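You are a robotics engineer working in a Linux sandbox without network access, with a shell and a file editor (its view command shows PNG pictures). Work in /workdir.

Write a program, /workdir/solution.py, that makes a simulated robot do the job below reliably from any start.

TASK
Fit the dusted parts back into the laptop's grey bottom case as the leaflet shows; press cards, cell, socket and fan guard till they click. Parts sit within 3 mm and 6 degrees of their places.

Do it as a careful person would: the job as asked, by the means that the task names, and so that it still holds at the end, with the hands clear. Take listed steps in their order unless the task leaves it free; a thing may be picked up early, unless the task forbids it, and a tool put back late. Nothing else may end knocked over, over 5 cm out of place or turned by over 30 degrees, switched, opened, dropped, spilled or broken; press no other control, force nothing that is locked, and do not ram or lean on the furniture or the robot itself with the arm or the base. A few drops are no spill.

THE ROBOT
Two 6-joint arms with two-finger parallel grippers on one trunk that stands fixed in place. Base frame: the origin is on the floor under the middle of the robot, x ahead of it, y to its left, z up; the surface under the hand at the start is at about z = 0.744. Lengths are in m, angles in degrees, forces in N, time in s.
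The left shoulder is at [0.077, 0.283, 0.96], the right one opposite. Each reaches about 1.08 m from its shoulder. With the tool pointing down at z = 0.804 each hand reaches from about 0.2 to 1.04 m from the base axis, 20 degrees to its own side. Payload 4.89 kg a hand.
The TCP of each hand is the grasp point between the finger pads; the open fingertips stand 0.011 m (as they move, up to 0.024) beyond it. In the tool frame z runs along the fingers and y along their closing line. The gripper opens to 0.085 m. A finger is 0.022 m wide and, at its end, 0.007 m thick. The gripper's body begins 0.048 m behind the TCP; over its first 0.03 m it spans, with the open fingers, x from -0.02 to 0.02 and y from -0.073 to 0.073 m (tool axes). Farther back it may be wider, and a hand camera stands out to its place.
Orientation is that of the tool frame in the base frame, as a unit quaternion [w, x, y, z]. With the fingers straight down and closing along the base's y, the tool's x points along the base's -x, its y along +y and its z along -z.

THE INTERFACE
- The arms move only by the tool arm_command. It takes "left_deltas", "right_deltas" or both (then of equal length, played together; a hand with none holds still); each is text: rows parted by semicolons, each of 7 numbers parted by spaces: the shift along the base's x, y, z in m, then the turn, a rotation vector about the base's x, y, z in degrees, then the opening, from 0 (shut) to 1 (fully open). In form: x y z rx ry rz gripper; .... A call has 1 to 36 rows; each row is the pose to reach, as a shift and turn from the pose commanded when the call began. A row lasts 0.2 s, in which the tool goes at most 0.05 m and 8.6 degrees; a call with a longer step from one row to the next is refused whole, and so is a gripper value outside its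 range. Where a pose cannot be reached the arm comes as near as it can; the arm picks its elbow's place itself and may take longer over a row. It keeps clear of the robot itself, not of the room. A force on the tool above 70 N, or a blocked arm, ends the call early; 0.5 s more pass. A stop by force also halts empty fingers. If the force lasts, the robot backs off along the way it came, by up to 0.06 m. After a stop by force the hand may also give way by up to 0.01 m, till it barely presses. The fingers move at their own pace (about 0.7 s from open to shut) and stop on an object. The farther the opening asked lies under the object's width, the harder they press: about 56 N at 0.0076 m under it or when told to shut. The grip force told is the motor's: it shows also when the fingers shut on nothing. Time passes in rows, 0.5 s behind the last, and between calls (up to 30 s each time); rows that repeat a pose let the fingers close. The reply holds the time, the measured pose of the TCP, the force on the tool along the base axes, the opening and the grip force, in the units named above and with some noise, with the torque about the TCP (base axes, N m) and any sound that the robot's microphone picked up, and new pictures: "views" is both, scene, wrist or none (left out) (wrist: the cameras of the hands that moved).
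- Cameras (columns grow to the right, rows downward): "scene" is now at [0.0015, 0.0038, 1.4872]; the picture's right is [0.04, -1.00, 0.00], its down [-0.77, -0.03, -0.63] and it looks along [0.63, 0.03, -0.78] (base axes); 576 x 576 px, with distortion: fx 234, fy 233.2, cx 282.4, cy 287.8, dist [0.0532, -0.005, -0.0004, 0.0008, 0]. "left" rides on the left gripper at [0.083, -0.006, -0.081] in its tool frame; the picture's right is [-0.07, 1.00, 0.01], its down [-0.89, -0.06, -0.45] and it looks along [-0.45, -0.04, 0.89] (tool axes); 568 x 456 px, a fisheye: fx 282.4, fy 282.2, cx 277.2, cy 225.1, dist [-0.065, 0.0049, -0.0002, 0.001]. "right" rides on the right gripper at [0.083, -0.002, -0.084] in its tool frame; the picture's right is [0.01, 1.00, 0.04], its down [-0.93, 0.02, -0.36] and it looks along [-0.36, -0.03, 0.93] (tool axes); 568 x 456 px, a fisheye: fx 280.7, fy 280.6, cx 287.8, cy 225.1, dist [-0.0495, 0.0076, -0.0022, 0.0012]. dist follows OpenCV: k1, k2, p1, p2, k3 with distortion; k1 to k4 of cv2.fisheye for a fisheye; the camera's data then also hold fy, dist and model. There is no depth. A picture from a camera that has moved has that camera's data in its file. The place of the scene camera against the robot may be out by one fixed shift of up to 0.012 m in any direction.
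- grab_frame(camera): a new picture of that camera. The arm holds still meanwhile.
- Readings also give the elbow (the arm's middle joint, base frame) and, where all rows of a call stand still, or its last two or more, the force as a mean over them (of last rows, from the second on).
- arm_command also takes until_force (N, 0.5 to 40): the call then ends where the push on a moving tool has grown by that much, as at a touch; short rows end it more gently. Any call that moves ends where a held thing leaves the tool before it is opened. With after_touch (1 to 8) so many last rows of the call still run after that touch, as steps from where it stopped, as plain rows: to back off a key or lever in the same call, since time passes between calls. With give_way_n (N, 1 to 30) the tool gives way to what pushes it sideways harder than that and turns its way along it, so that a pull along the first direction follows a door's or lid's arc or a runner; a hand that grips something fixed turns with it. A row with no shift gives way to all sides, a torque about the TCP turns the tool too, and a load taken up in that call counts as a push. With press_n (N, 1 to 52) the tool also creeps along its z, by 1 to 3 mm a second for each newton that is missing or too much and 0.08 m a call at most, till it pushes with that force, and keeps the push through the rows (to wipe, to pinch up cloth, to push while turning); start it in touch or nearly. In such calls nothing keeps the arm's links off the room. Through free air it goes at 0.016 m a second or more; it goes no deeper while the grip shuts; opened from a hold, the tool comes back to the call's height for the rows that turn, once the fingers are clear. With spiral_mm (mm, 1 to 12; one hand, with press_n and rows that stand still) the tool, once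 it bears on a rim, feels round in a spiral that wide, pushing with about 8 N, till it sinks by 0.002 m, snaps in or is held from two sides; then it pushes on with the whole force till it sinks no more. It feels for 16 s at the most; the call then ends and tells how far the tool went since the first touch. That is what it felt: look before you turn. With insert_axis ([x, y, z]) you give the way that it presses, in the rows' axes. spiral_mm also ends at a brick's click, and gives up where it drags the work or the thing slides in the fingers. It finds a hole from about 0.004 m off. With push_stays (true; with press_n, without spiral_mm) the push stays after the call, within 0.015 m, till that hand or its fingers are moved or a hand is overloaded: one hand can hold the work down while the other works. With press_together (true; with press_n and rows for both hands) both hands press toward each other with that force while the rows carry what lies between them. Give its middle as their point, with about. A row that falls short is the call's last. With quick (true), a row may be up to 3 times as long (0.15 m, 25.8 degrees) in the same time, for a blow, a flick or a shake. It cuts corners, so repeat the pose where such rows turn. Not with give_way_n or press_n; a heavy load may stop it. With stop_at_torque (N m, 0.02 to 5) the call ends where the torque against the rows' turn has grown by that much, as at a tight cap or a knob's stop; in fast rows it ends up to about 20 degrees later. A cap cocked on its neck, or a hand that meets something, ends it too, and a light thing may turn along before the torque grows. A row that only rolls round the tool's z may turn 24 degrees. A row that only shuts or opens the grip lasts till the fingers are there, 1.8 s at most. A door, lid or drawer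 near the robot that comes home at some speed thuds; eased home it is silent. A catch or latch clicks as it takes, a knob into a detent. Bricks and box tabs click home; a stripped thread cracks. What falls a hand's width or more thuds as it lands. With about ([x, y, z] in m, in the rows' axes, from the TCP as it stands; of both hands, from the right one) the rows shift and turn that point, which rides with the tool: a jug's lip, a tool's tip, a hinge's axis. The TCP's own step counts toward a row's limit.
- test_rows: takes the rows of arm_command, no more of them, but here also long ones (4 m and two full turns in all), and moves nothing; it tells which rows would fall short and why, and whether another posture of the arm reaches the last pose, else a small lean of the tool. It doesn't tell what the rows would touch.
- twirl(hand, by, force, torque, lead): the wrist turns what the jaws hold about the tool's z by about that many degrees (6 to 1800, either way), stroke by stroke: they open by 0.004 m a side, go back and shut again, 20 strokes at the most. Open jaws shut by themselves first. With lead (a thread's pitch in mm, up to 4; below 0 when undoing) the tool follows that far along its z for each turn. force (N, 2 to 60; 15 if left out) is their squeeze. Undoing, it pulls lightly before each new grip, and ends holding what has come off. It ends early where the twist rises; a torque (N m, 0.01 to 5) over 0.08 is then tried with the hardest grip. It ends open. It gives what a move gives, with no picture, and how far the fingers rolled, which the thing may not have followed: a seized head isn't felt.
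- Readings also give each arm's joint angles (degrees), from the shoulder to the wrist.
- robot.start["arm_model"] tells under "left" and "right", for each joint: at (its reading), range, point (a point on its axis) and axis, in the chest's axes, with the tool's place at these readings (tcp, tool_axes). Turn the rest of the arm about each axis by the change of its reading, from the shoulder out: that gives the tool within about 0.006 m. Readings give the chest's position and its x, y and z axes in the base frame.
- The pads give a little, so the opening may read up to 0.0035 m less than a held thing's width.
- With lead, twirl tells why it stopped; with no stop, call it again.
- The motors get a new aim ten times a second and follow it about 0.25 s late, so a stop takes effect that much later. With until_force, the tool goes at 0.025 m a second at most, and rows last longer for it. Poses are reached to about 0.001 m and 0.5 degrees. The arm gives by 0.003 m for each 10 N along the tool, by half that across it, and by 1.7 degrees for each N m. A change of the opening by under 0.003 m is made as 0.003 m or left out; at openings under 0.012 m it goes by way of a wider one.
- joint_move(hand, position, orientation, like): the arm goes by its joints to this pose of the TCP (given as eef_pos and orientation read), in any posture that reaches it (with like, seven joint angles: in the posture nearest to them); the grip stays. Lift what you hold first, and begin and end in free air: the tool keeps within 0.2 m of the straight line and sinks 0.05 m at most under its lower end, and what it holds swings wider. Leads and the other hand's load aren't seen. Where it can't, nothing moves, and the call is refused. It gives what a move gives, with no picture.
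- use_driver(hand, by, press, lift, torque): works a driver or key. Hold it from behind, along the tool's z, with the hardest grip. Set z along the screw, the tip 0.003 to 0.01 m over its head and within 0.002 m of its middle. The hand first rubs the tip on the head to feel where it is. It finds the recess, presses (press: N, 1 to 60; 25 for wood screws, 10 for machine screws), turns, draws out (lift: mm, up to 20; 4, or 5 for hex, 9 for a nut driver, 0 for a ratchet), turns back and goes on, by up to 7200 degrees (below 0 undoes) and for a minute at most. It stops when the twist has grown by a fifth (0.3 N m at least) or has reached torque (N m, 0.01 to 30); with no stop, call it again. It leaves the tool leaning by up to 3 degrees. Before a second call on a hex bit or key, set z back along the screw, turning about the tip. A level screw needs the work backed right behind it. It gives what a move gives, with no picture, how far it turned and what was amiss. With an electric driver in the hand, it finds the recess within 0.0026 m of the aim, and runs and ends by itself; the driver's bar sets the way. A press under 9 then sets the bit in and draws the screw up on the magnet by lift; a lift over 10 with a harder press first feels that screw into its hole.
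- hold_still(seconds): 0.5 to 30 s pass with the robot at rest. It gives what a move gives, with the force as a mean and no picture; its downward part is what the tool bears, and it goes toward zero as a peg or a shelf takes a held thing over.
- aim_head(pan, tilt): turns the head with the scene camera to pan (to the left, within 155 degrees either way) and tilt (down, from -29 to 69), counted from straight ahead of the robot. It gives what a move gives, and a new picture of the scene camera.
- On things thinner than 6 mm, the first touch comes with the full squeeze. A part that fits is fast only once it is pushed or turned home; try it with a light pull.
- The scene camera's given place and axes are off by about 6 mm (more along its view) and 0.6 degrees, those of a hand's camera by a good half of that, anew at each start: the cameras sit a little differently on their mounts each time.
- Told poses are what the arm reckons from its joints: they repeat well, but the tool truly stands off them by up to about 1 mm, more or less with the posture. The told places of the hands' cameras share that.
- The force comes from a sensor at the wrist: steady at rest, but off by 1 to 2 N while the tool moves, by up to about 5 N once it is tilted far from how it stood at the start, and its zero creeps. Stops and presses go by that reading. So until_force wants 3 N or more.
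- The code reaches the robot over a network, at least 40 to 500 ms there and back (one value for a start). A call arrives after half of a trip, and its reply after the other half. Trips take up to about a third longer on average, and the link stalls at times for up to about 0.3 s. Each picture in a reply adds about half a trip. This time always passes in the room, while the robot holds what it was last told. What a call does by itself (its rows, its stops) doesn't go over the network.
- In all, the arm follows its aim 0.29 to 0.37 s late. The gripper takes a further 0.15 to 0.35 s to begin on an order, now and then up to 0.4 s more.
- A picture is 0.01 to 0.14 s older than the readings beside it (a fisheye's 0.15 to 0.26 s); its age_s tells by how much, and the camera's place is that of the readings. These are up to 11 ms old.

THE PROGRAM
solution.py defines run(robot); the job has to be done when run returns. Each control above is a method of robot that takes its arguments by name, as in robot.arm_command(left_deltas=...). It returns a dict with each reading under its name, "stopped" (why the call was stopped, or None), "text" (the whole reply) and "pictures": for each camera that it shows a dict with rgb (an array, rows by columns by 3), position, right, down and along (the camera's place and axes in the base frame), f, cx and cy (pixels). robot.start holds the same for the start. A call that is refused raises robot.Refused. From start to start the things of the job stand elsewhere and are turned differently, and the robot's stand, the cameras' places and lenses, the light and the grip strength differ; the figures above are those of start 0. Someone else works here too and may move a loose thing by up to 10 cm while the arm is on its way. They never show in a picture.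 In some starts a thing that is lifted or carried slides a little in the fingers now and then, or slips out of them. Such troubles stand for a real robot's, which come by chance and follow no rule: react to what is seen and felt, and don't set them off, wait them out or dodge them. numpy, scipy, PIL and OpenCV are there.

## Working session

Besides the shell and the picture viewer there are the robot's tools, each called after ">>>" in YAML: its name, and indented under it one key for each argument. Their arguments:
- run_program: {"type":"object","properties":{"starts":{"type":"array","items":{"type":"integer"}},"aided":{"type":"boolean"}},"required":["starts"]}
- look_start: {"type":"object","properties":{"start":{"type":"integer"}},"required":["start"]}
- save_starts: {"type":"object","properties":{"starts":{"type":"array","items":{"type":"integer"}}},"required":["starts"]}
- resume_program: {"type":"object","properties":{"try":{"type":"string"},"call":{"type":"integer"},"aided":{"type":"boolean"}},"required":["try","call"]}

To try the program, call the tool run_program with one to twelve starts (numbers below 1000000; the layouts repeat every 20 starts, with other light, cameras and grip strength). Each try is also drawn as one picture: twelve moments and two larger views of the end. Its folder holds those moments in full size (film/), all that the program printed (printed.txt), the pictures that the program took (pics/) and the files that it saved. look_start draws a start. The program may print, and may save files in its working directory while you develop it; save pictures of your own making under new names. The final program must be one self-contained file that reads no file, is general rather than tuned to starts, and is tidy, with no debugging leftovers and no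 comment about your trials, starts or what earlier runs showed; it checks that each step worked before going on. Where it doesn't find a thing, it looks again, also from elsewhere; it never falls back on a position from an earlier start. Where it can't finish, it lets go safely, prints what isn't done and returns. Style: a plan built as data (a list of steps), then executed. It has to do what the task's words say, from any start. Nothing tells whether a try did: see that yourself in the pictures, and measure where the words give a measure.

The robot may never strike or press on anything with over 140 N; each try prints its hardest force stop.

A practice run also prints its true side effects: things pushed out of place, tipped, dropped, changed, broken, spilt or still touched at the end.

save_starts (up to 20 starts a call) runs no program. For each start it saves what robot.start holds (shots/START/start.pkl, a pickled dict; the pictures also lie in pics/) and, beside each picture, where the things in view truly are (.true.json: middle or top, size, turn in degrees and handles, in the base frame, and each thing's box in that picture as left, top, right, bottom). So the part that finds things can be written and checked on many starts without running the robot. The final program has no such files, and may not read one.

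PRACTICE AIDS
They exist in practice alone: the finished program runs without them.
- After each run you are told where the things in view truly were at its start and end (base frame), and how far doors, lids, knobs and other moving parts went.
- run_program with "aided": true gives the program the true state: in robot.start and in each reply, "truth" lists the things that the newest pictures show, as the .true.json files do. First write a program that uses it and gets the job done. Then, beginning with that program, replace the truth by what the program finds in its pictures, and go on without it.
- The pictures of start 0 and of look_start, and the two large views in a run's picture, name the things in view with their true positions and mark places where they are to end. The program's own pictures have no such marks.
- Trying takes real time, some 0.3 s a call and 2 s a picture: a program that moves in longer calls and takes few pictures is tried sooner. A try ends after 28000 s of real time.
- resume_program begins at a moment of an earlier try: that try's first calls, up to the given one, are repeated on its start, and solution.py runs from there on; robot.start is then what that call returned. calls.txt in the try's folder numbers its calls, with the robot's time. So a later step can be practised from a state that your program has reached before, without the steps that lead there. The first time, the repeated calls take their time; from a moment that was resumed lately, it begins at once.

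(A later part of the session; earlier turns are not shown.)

View /workdir/v/a.png

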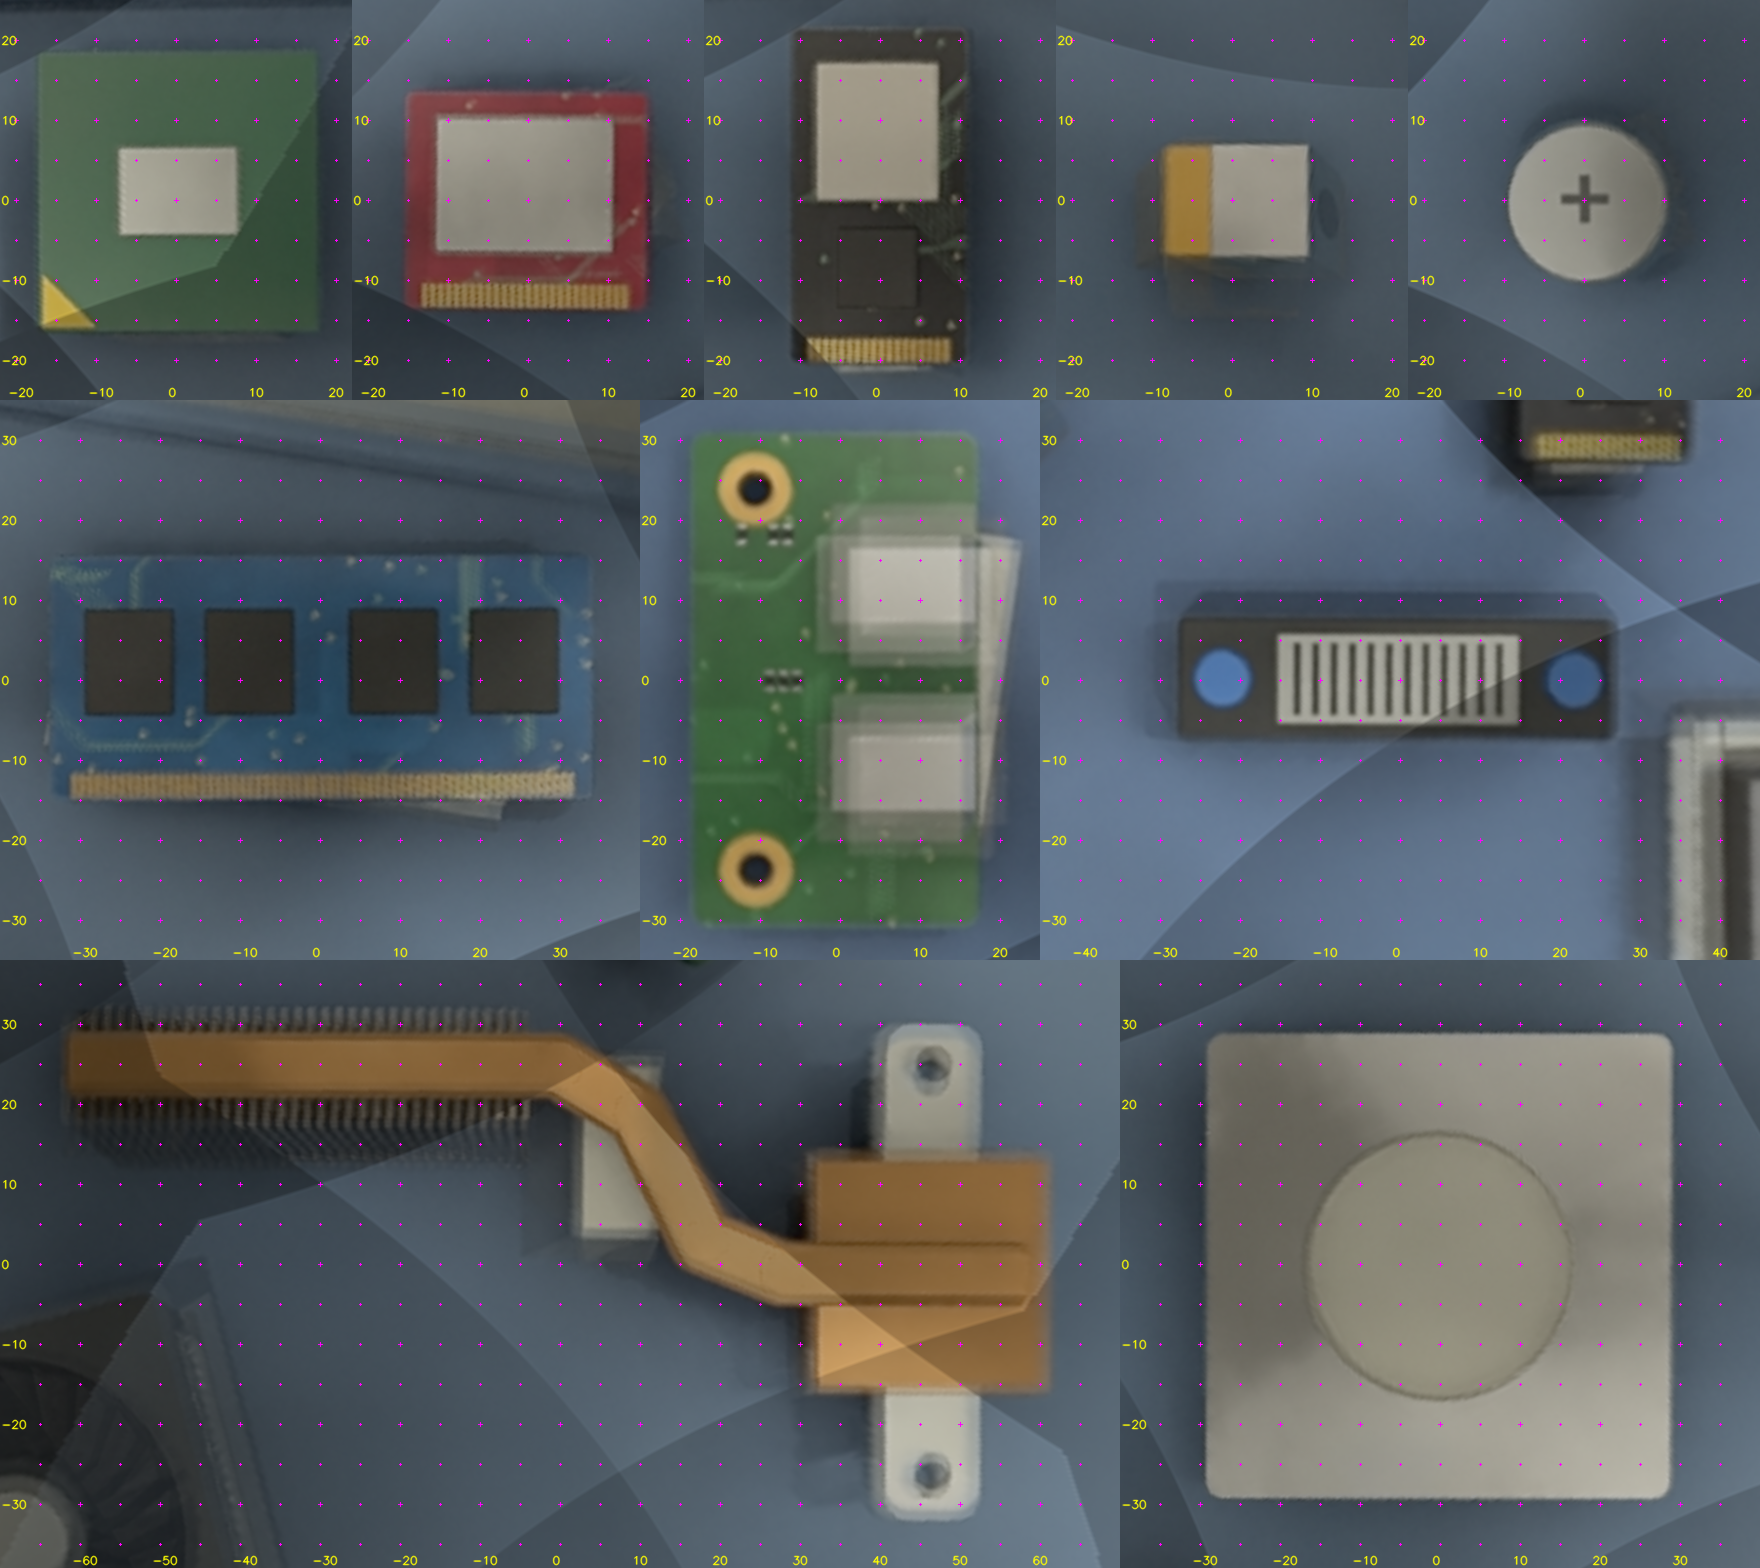

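View /workdir/v/b.png

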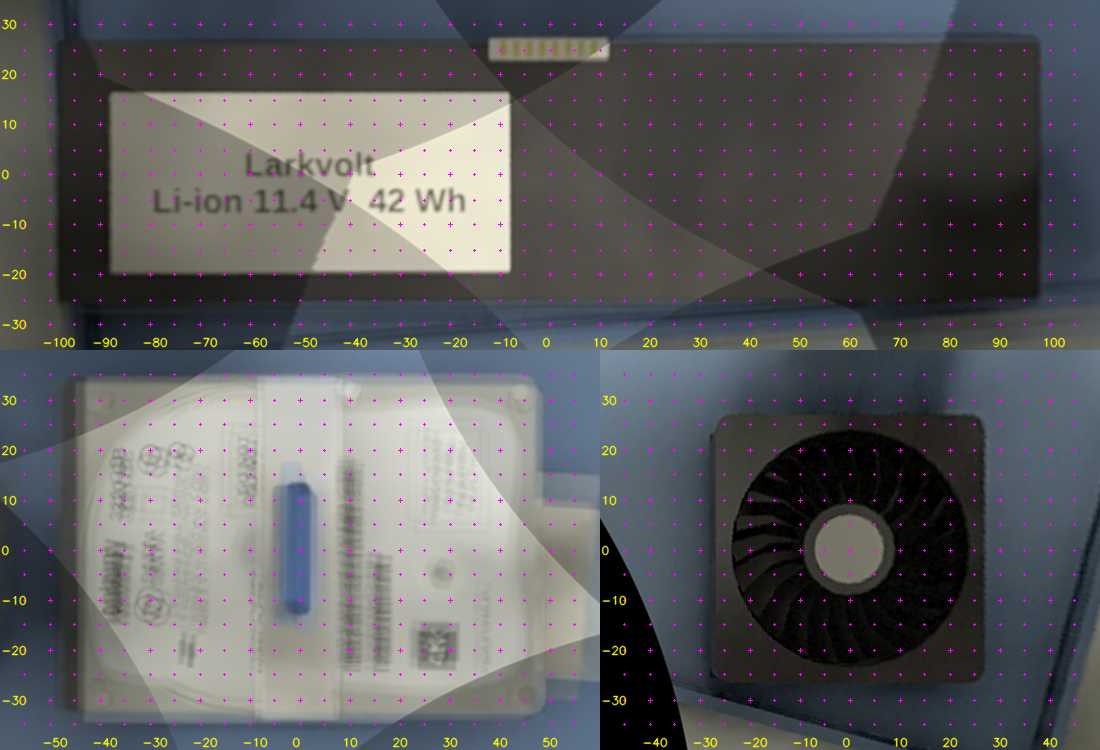

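```bash
cd /workdir; ls; ls dev runs v | head -150; cat dev/base0.py; cat dev/vt.py
```

```text
dev
lst.py
pics
runs
shots
solution.py
start0
v
dev:
ba.py
base0.py
c4.py
cal4.pkl
cal7.pkl
ex1.py
ex2.py
ex3.py
ex4.py
ex5.py
ex6.py
m1.py
m2.py
m3.py
map7.pkl
mv.py
reach.py
sfm.py
sfm2.py
sfm2b.py
sfm3.py
vt.py

runs:
002_start1
004_start0
005_start0
006_start4
007_start7
008_start7
009_start4

v:
a.png
b.png
l1.png
l2.png
l3.png
leaf.png
mask_left.png
mask_right.png
sc.png
sc2.png
import numpy as np, cv2, pickle, json, os, sys, time
from scipy.spatial.transform import Rotation as Rot

DOWN = np.array([[-1., 0, 0], [0, 1, 0], [0, 0, -1]])
def rz(a): return Rot.from_euler('z', a, degrees=True).as_matrix()
def ry(a): return Rot.from_euler('y', a, degrees=True).as_matrix()
def rx(a): return Rot.from_euler('x', a, degrees=True).as_matrix()
def qmat(q): return Rot.from_quat([q[1], q[2], q[3], q[0]]).as_matrix()

class Arm:
    def __init__(s, robot, side):
        s.robot, s.side = robot, side
        s.take(robot.start)
        s.cp, s.cR, s.g = s.p.copy(), s.R.copy(), min(1, s.w / 0.085)
    def take(s, r):
        s.r = r
        s.p = np.array(r[s.side + '_eef_pos']); s.R = qmat(r[s.side + '_orientation'])
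        s.w = r[s.side + '_gripper_width']; s.f = np.array(r[s.side + '_wrist_force'])
    def go(s, p=None, R=None, g=None, step=0.045, hold=0, views='none', **kw):
        p = s.cp if p is None else np.array(p, float); R = s.cR if R is None else R
        g = s.g if g is None else g
        d = p - s.cp; rv = Rot.from_matrix(R @ s.cR.T).as_rotvec(degrees=True)
        n = int(max(1, np.ceil(np.linalg.norm(d) / step), np.ceil(np.linalg.norm(rv) / 8.0)))
        rows = [np.r_[d * k / n, rv * k / n, g] for k in range(1, n + 1)]
        rows += [rows[-1]] * hold
        txt = '; '.join(' '.join('%.5f' % v for v in r) for r in rows)
        r = s.robot.arm_command(**{s.side + '_deltas': txt}, views=views, **kw)
        s.take(r); s.g = g
        s.cp, s.cR = p.copy(), R.copy()
        if r['stopped'] or np.linalg.norm(s.p-p)>0.004:
            print(r['text'][:300])
            print('STOPPED', r['stopped'])
            s.cp, s.cR = s.p.copy(), s.R.copy()
        return r
    def snap(s):
        return s.robot.grab_frame(camera=s.side)
import numpy as np, cv2, json, glob, os
def load(path):
    path=path[:-4] if path.endswith('.png') else path
    c=json.load(open(path+'.json')); c['rgb']=cv2.imread(path+'.png')[:,:,::-1].copy()
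    for k in('position','right','down','along','dist'): c[k]=np.array(c[k],float)
    return c
def project(c,P):
    P=np.asarray(P,float); R=np.array([c['right'],c['down'],c['along']])
    q=(P-c['position'])@R.T
    k=c['dist']
    if c['model']=='fisheye':
        r=np.hypot(q[...,0],q[...,1])+1e-12; th=np.arctan2(r,q[...,2]); t2=th*th
        s=th*(1+t2*(k[0]+t2*(k[1]+t2*(k[2]+t2*k[3]))))/r
        x,y=q[...,0]*s,q[...,1]*s
    else:
        x,y=q[...,0]/q[...,2],q[...,1]/q[...,2]; r2=x*x+y*y; s=1+r2*(k[0]+r2*(k[1]+r2*k[4]))
        x,y=x*s+2*k[2]*x*y+k[3]*(r2+2*x*x), y*s+k[2]*(r2+2*y*y)+2*k[3]*x*y
    return np.stack([c['f']*x+c['cx'],c['fy']*y+c['cy']],-1)
def ray(c,uv):
    K=np.array([[c['f'],0,c['cx']],[0,c['fy'],c['cy']],[0,0,1]])
    uv=np.array(uv,float).reshape(-1,1,2)
    n=(cv2.fisheye.undistortPoints(uv,K,c['dist']) if c['model']=='fisheye' else cv2.undistortPoints(uv,K,c['dist']))[:,0]
    d=np.c_[n,np.ones(len(n))]@np.array([c['right'],c['down'],c['along']])
    return d/np.linalg.norm(d,axis=1,keepdims=True)
def onz(c,uv,z):
    d=ray(c,uv); return c['position']+d*((z-c['position'][2])/d[:,2:3])
def tri(cs,uvs):
    A=np.zeros((3,3));b=np.zeros(3)
    for c,uv in zip(cs,uvs):
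        d=ray(c,uv)[0];M=np.eye(3)-np.outer(d,d);A+=M;b+=M@c['position']
    return np.linalg.solve(A,b)
def plane(c,o,u,v,w,h,res,interp=cv2.INTER_CUBIC):
    "o centre; u right; v down"
    nw,nh=int(round(w/res)),int(round(h/res))
    a=(np.arange(nw)-(nw-1)/2)*res;b=(np.arange(nh)-(nh-1)/2)*res
    P=np.array(o)+a[None,:,None]*np.array(u)+b[:,None,None]*np.array(v)
    uv=project(c,P).astype(np.float32)
    return cv2.remap(c['rgb'],uv[...,0],uv[...,1],interp)
def top(c,x,y,z,yaw,w,h,res):
    a=np.radians(yaw)
    return plane(c,[x,y,z],[np.cos(a),np.sin(a),0],[np.sin(a),-np.cos(a),0],w,h,res)
def save(name,im):
    os.makedirs('/workdir/v',exist_ok=True)
    im=np.clip(im,0,255).astype(np.uint8)
    cv2.imwrite('/workdir/v/'+name+'.png',im[:,:,::-1] if im.ndim==3 else im)
def grid(ims,n):
    h=max(i.shape[0] for i in ims);w=max(i.shape[1] for i in ims)
    out=np.zeros((h*((len(ims)+n-1)//n),w*n,3),np.uint8)
    for k,i in enumerate(ims):
        if i.ndim==2:i=np.dstack([i]*3)
        out[k//n*h:k//n*h+i.shape[0],k%n*w:k%n*w+i.shape[1]]=np.clip(i,0,255)
    return out
def gam(im,g=0.7): return (255*(im/255.)**g).astype(np.uint8)
```

```bash
cd /workdir; cat dev/mv.py; cat dev/sfm.py; cat dev/reach.py; cat lst.py; cat solution.py | tail -80
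```

```text
from vt import *
import pickle
from base0 import rz,rx,ry
def views(P,o,maxd=0.17):
    out=[]
    for p in P:
        uv=project(p,o);d=np.linalg.norm(p['position']-o)
        if 15<uv[1]<255 and 50<uv[0]<520 and d<maxd: out.append((d,p))
    return [p for d,p in sorted(out,key=lambda a:a[0])]
def sweep(P,o,yaw,w,h,res,zs,win=1.5):
    "o origin; sizes in mm"
    o=np.array(o,float);best=None
    m=np.zeros(P[0]['rgb'].shape[:2],np.float32); cv2.circle(m,(284,226),275,1,-1);m[262:]=0;m[:2]=0
    Q=[dict(p,rgb=np.dstack([p['rgb'].astype(np.float32),m])) for p in P]
    C=[];cols=[]
    for z in zs:
        V=np.array([top(p,o[0],o[1],o[2]+z/1000,yaw,w/1000,h/1000,res/1000) for p in Q])
        nh,nw=V.shape[1:3]
        X=o+((np.arange(nw)-(nw-1)/2)[None,:,None]*rz(yaw)[:,0]-(np.arange(nh)-(nh-1)/2)[:,None,None]*rz(yaw)[:,1])*res/1000
        W=np.array([(v[...,3]>0.99)*np.exp(-(np.linalg.norm(X-p['position'],axis=2)/0.12)**4) for v,p in zip(V,P)],np.float32)+1e-9;W/=W.sum(0)
        G=np.log(np.clip(V[...,:3],0,255)+15);G=np.array([g-cv2.GaussianBlur(g,(0,0),2.0/res) for g in G])
        mu=(G*W[...,None]).sum(0);c=(np.abs(G-mu).sum(3)*W).sum(0)
        C.append(cv2.GaussianBlur(c,(0,0),win*0.4/res));cols.append((V[...,:3]*W[...,None]).sum(0).clip(0,255).astype(np.uint8))
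    k=np.argmin(C,0);cols=np.array(cols)
    return np.array(zs)[k],np.take_along_axis(cols,k[None,...,None],0)[0]
def ticks(im,res,c=(0,0),step=5,up=1,lines=False):
    im=cv2.resize(np.ascontiguousarray(im),None,fx=up,fy=up,interpolation=cv2.INTER_CUBIC);res=res/up;h,w=im.shape[:2]
    xs=[x for x in range(-400,400,step) if abs(x-c[0])<w*res/2];ys=[y for y in range(-400,400,step) if abs(y-c[1])<h*res/2]
    for x in xs:
        u=int(round((x-c[0])/res+(w-1)/2))
        if x%(2*step)==0:cv2.putText(im,str(x),(u-8,h-4),0,0.38,(255,255,0),1,cv2.LINE_AA)
        for y in ys:
            v=int(round(-(y-c[1])/res+(h-1)/2));r=2 if x%(2*step)==0 and y%(2*step)==0 else 1
            cv2.line(im,(u-r,v),(u+r,v),(255,0,255),1);cv2.line(im,(u,v-r),(u,v+r),(255,0,255),1)
    for y in ys:
        if y%(2*step)==0:cv2.putText(im,str(y),(1,int(round(-(y-c[1])/res+(h-1)/2))+4),0,0.38,(255,255,0),1,cv2.LINE_AA)
    return im
def hcol(Z,lo,hi):
    im=cv2.applyColorMap(np.clip((Z-lo)/(hi-lo)*255,0,255).astype(np.uint8),cv2.COLORMAP_TURBO)[:,:,::-1].copy();return im
def bar(lo,hi,w):
    b=hcol(np.tile(np.linspace(lo,hi,w),(22,1)),lo,hi)
    for z in range(int(np.ceil(lo)),int(hi)+1): 
        u=int((z-lo)/(hi-lo)*(w-1));cv2.line(b,(u,0),(u,5),(255,255,255),1);cv2.putText(b,str(z),(u-4,18),0,0.4,(255,255,255),1,cv2.LINE_AA)
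    return b
def zoom(p,o,size,n=400):
    d=o-p['position'];d/=np.linalg.norm(d);u=np.cross(d,[0,0,1]);u/=np.linalg.norm(u);v=np.cross(d,u)
    return gam(plane(p,o,u,v,size/1000,size/1000*.8,size/1000/n,cv2.INTER_LANCZOS4))
def quad(P,o,size,n=400,k=4):
    o=np.array(o);vs=views(P,o,0.2);out=[];az=[]
    for p in vs:
        d=o-p['position'];a=np.degrees(np.arctan2(d[1],d[0]))
        if all(abs((a-b+180)%360-180)>55 for b in az): az.append(a);out.append(zoom(p,o,size,n))
    return (out+[out[0]*0]*4)[:k]
def focus(P,o,yaw,w,h,zs,res=0.25,n=8):
    o=np.array(o);vs=views(P,o,0.19)[:n];sc=[]
    for z in zs:
        G=[]
        for p in vs:
            g=np.log(top(p,o[0],o[1],o[2]+z/1000,yaw,w/1000,h/1000,res/1000).astype(np.float32)+15);g=g-cv2.GaussianBlur(g,(0,0),1.5/res);G.append(g/g.std())
        sc.append((np.mean(G,0)**2).mean())
    return round(float(zs[int(np.argmax(sc))]),2),round(float(max(sc)),2),len(vs)
def mean_view(P,o,yaw,w,h,res,n=8,maxd=0.19):
    o=np.array(o);vs=views(P,o,maxd)[:n]
    return np.mean([top(p,o[0],o[1],o[2],yaw,w/1000,h/1000,res/1000) for p in vs],0)
from vt import *
import pickle,sys
from scipy.spatial.transform import Rotation as Rot
from scipy.optimize import least_squares
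import scipy.sparse as sp
np.set_printoptions(precision=2,suppress=True,linewidth=200)
def camR(c):
    M=np.array([c['right'],c['down'],c['along']]).T
    u,_,v=np.linalg.svd(M);return u@v
def matches(pics,res=0.0004,W=0.24,near=0.07,cap=150):
    m=np.zeros(pics[0]['rgb'].shape[:2],np.uint8); m[3:255,20:-20]=255
    sift=cv2.SIFT_create(1500,contrastThreshold=0.01,enable_precise_upscale=True); F=[]
    for p in pics:
        t=p['tgt'];im=top(p,t[0],t[1],t[2],0,W,W,res); mk=top(dict(p,rgb=m),t[0],t[1],t[2],0,W,W,res)
        k,d=sift.detectAndCompute(cv2.cvtColor(im,cv2.COLOR_RGB2GRAY),mk)
        xy=(np.array([a.pt for a in k])-(im.shape[0]-1)/2)*res
        X=np.c_[t[0]+xy[:,0],t[1]-xy[:,1],np.full(len(k),t[2])]
        F.append((X,d,project(p,X)))
    pairs=[]
    for i in range(len(pics)):
        for j in range(i):
            if np.linalg.norm(np.subtract(pics[i]['tgt'],pics[j]['tgt']))>near: continue
            ms=cv2.BFMatcher().knnMatch(F[i][1],F[j][1],k=2)
            g=[a for a,b in ms if a.distance<0.65*b.distance and np.linalg.norm(F[i][0][a.queryIdx]-F[j][0][a.trainIdx])<0.014]
            for a in sorted(g,key=lambda a:a.distance)[:cap]: pairs.append((i,j,*F[i][2][a.queryIdx],*F[j][2][a.trainIdx]))
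    return np.array(pairs)
def solve(pics,pairs,sig_t=0.4,sig_r=0.1,usetool=False):
    I=pairs[:,0].astype(int);J=pairs[:,1].astype(int);n=len(pics)
    Rs=np.array([camR(p) for p in pics]);Ts=np.array([p['position'] for p in pics])
    c=dict(pics[0],right=[1,0,0],down=[0,1,0],along=[0,0,1]); ra,rb=ray(c,pairs[:,2:4]),ray(c,pairs[:,4:6])
    def poses(x):
        R=Rs@Rot.from_rotvec(x[3:6],degrees=True).as_matrix();T=Ts+Rs@x[:3]/1000
        if len(x)>6:
            e=x[6:].reshape(n,6); R=Rot.from_rotvec(e[:,3:],degrees=True).as_matrix()@R; T=T+e[:,:3]/1000
        return R,T
    def epi(x):
        R,T=poses(x)
        a=np.einsum('nij,nj->ni',R[I],ra);b=np.einsum('nij,nj->ni',R[J],rb)
        nn=np.cross(a,b);nn/=np.linalg.norm(nn,axis=1,keepdims=True)+1e-9
        return np.sum(nn*(T[I]-T[J]),1)*1000*(np.linalg.norm(Ts[I]-Ts[J],axis=1)>0.012)
    s=least_squares(epi,np.zeros(6),loss='soft_l1',f_scale=0.2)
    print('mount',s.x,'med',np.median(np.abs(s.fun)))
    x=np.r_[s.x,np.zeros(6*n)]; pr=np.r_[np.full(6,1e-3),np.tile([1/sig_t]*3+[1/sig_r]*3,n)]
    for it in range(8):
        r=epi(x); Jm=np.zeros((len(r),len(x)),np.float32)
        for k in range(len(x)):
            d=x.copy();d[k]+=1e-3;Jm[:,k]=(epi(d)-r)/1e-3
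        w=1/(1+(r/(0.3 if it<3 else 0.12))**2)/0.25**2
        x=x-np.linalg.solve((Jm.T*w)@Jm+np.diag(pr**2),Jm.T@(w*r)+pr**2*x)
    print('mount',x[:6],'med',np.median(np.abs(epi(x))))
    R,T=poses(x)
    return x,[dict(p,position=t,right=r[:,0],down=r[:,1],along=r[:,2]) for p,r,t in zip(pics,R,T)]
if __name__=='__main__':
    P=[p for p in pickle.load(open('../runs/007_start7/data.pkl','rb')) if p['side']=='left']
    pairs=matches(P,cap=60);print(len(pairs))
    x,out=solve(P,pairs); pickle.dump(out,open('cal7.pkl','wb'))
    mr=Rot.from_matrix([p['cR'].T@camR(p) for p in P]).mean(); mp=np.mean([p['cR'].T@(p['position']-p['cp']) for p in P],0)
    for p,e in zip(P,x[6:].reshape(-1,6)):
        print('%4d %3d'%(p['yaw'],p['tilt']),e,'| cam-cmd',(p['position']-p['cp']-p['cR']@mp)*1000,Rot.from_matrix(camR(p)@(p['cR']@mr.as_matrix()).T).as_rotvec(degrees=True),'| tool-cmd',(p['p']-p['cp'])*1000,Rot.from_matrix(p['R']@p['cR'].T).as_rotvec(degrees=True))
import json,numpy as np
rel={'laptop processor':(-0.137,-0.131),'flash card':(0.185,-0.127),'wireless card':(0.122,-0.132)}
seats={'sink':(-20,21),'cpu':(-44,73),'mem':(33,84),'cell':(91,89),'sock':(144,94),'port':(150,35),'pipe':(-105,98)}
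for s in range(20):
    seen={}
    for c in ['scene','left','right']:
        for t in json.load(open(f'../shots/{s}/pics/000_{c}.true.json'))['things']: seen[t['name']]=t
    A=np.array([complex(*v) for v in rel.values()]);B=np.array([complex(*seen[k]['centre'][:2]) for k in rel])
    r=np.sum((B-B.mean())*np.conj(A-A.mean()));r/=abs(r);c=B.mean()+r*(complex(-0.004,0.046)-A.mean())
    bat=complex(*seen['laptop battery']['centre'][:2]);mb=seen['dusted mainboard'];hs=complex(*mb['centre'][:2])+np.exp(1j*np.radians(mb['yaw']))*complex(-.0315,-.0295)
    print(s,'%.3f %.3f %.0f'%(c.real,c.imag,np.degrees(np.angle(r))),' '.join('%s %.2f/%.2f'%(k,abs(c+r*complex(*v)/1000-complex(.06,.42)),abs(c+r*complex(*v)/1000-complex(.06,-.42))) for k,v in seats.items()),'bat %.2f mb %.2f'%(abs(bat-complex(.06,-.42)),abs(hs-complex(.06,.42))))
import json,sys,numpy as np,glob
for s in sys.argv[1:]:
    seen={}
    for c in ['scene','left','right']:
        d=json.load(open(f'shots/{s}/pics/000_{c}.true.json'))
        for k in d:
            if k not in('time_s','things'): print('KEY',k,d[k])
        for t in d['things']:
            seen[(t['name'],tuple(t.get('centre',t.get('top',[]))))]=t
    print('== start',s)
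    tray=[t for t in seen.values() if 'tray' in t['name']]
    for k,t in sorted(seen.items()):
        ex={a:b for a,b in t.items() if a not in('name','box','centre','size','yaw','tilt','foot_top_z')}
        rel=''
        if tray:
            T=tray[0];a=np.radians(T['yaw']);d=np.array(t['centre'][:2])-T['centre'][:2]
            rel='rel %.3f %.3f yaw %.0f z %.3f'%(d[0]*np.cos(a)+d[1]*np.sin(a),-d[0]*np.sin(a)+d[1]*np.cos(a),(t['yaw']-T['yaw']+180)%360-180,t['foot_top_z'][0]-T['foot_top_z'][0])
        print('%-20s'%t['name'],t['centre'],t['size'],t['yaw'],t['tilt'],t['foot_top_z'],rel,ex or '')
import numpy as np, cv2, pickle, json, os, sys, time
from scipy.spatial.transform import Rotation as Rot

DOWN = np.array([[-1., 0, 0], [0, 1, 0], [0, 0, -1]])
def rz(a): return Rot.from_euler('z', a, degrees=True).as_matrix()
def ry(a): return Rot.from_euler('y', a, degrees=True).as_matrix()
def rx(a): return Rot.from_euler('x', a, degrees=True).as_matrix()
def qmat(q): return Rot.from_quat([q[1], q[2], q[3], q[0]]).as_matrix()

class Arm:
    def __init__(s, robot, side):
        s.robot, s.side = robot, side
        s.take(robot.start)
        s.cp, s.cR, s.g = s.p.copy(), s.R.copy(), min(1, s.w / 0.085)
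    def take(s, r):
        s.r = r
        s.p = np.array(r[s.side + '_eef_pos']); s.R = qmat(r[s.side + '_orientation'])
        s.w = r[s.side + '_gripper_width']; s.f = np.array(r[s.side + '_wrist_force'])
    def go(s, p=None, R=None, g=None, step=0.045, hold=0, views='none', **kw):
        p = s.cp if p is None else np.array(p, float); R = s.cR if R is None else R
        g = s.g if g is None else g
        d = p - s.cp; rv = Rot.from_matrix(R @ s.cR.T).as_rotvec(degrees=True)
        n = int(max(1, np.ceil(np.linalg.norm(d) / step), np.ceil(np.linalg.norm(rv) / 8.0)))
        rows = [np.r_[d * k / n, rv * k / n, g] for k in range(1, n + 1)]
        rows += [rows[-1]] * hold
        txt = '; '.join(' '.join('%.5f' % v for v in r) for r in rows)
        r = s.robot.arm_command(**{s.side + '_deltas': txt}, views=views, **kw)
        s.take(r); s.g = g
        s.cp, s.cR = p.copy(), R.copy()
        if r['stopped'] or np.linalg.norm(s.p-p)>0.004:
            print(r['text'][:300])
            print('STOPPED', r['stopped'])
            s.cp, s.cR = s.p.copy(), s.R.copy()
        return r
    def snap(s):
        return s.robot.grab_frame(camera=s.side)
def look(A, tgt, yaw, tilt, h, ahead=20):
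    # camera h above the target, which is seen `ahead` degrees off the vertical
    Rt = rz(yaw) @ ry(-tilt) @ DOWN
    cam = np.array(tgt) + rz(yaw) @ np.array([-h*np.tan(np.radians(ahead)), 0, h])
    p = cam - Rt @ np.array([0.083, -0.004, -0.082])
    while abs(yaw - A.yaw) > 150:
        A.yaw += 100*np.sign(yaw-A.yaw); A.go(A.cp+[0,0,0.01], rz(A.yaw)@DOWN)
    A.yaw = yaw
    A.go(p, Rt, hold=4)
    r = A.snap()
    pic = dict(r['pictures'][A.side]); pic.update(side=A.side, p=A.p, R=A.R, cp=A.cp, cR=A.cR, tgt=tgt, yaw=yaw, tilt=tilt, joints=A.r[A.side+'_joint angles'])
    PICS.append(pic)
PICS=[]
def run(robot):
    L, R = Arm(robot, 'left'), Arm(robot, 'right'); L.yaw=R.yaw=0
    R.go([0.5, -0.45, 1.0])
    L.go([0.7,0.3,0.95])
    mb=np.array([0.855,0.288,0.768])
    left=[mb+rz(135)@[x,y,0] for x,y in((-0.06,0.028),(-0.06,-0.028),(0.0,-0.028),(0.0,0.028),(0.06,0.028),(0.06,-0.028))]
    left+=[[0.711,0.36,0.768],[0.711,0.29,0.768],[0.622,0.401,0.764],[0.625,0.292,0.765],[0.61,0.185,0.765],[0.611,0.077,0.765],[0.62,-0.133,0.765],[0.65,-0.225,0.765]]
    left+=[[x,y,0.757] for x,y in((0.73,-0.1),(0.73,0.0),(0.73,0.12),(0.85,0.12))]
    for k,yaw in enumerate((-135,-45,45,135)):
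        for t in (left if k%2==0 else left[::-1]):
            far = t[0]>0.8 and abs(yaw)>90
            look(L,t,yaw,10 if far else 18,0.105 if far else 0.092, ahead=25)
    L.go([0.5,0.45,1.0],DOWN)
    R.go([0.65,-0.2,0.95])
    right=[[0.621,-0.024,0.765],[0.62,-0.133,0.765],[0.65,-0.225,0.765],[0.773,-0.268,0.768],[0.781,-0.358,0.767],[0.886,-0.34,0.766],[0.886,-0.25,0.766],[0.85,-0.11,0.757],[0.85,0.0,0.757],[0.75,-0.1,0.757]]
    for k,yaw in enumerate((-135,-45,45,135)):
        for t in (right if k%2==0 else right[::-1]):
            far = t[0]>0.8 and abs(yaw)>90
            look(R,t,yaw,10 if far else 18,0.105 if far else 0.092, ahead=25)
    pickle.dump(PICS,open('data.pkl','wb'))
```

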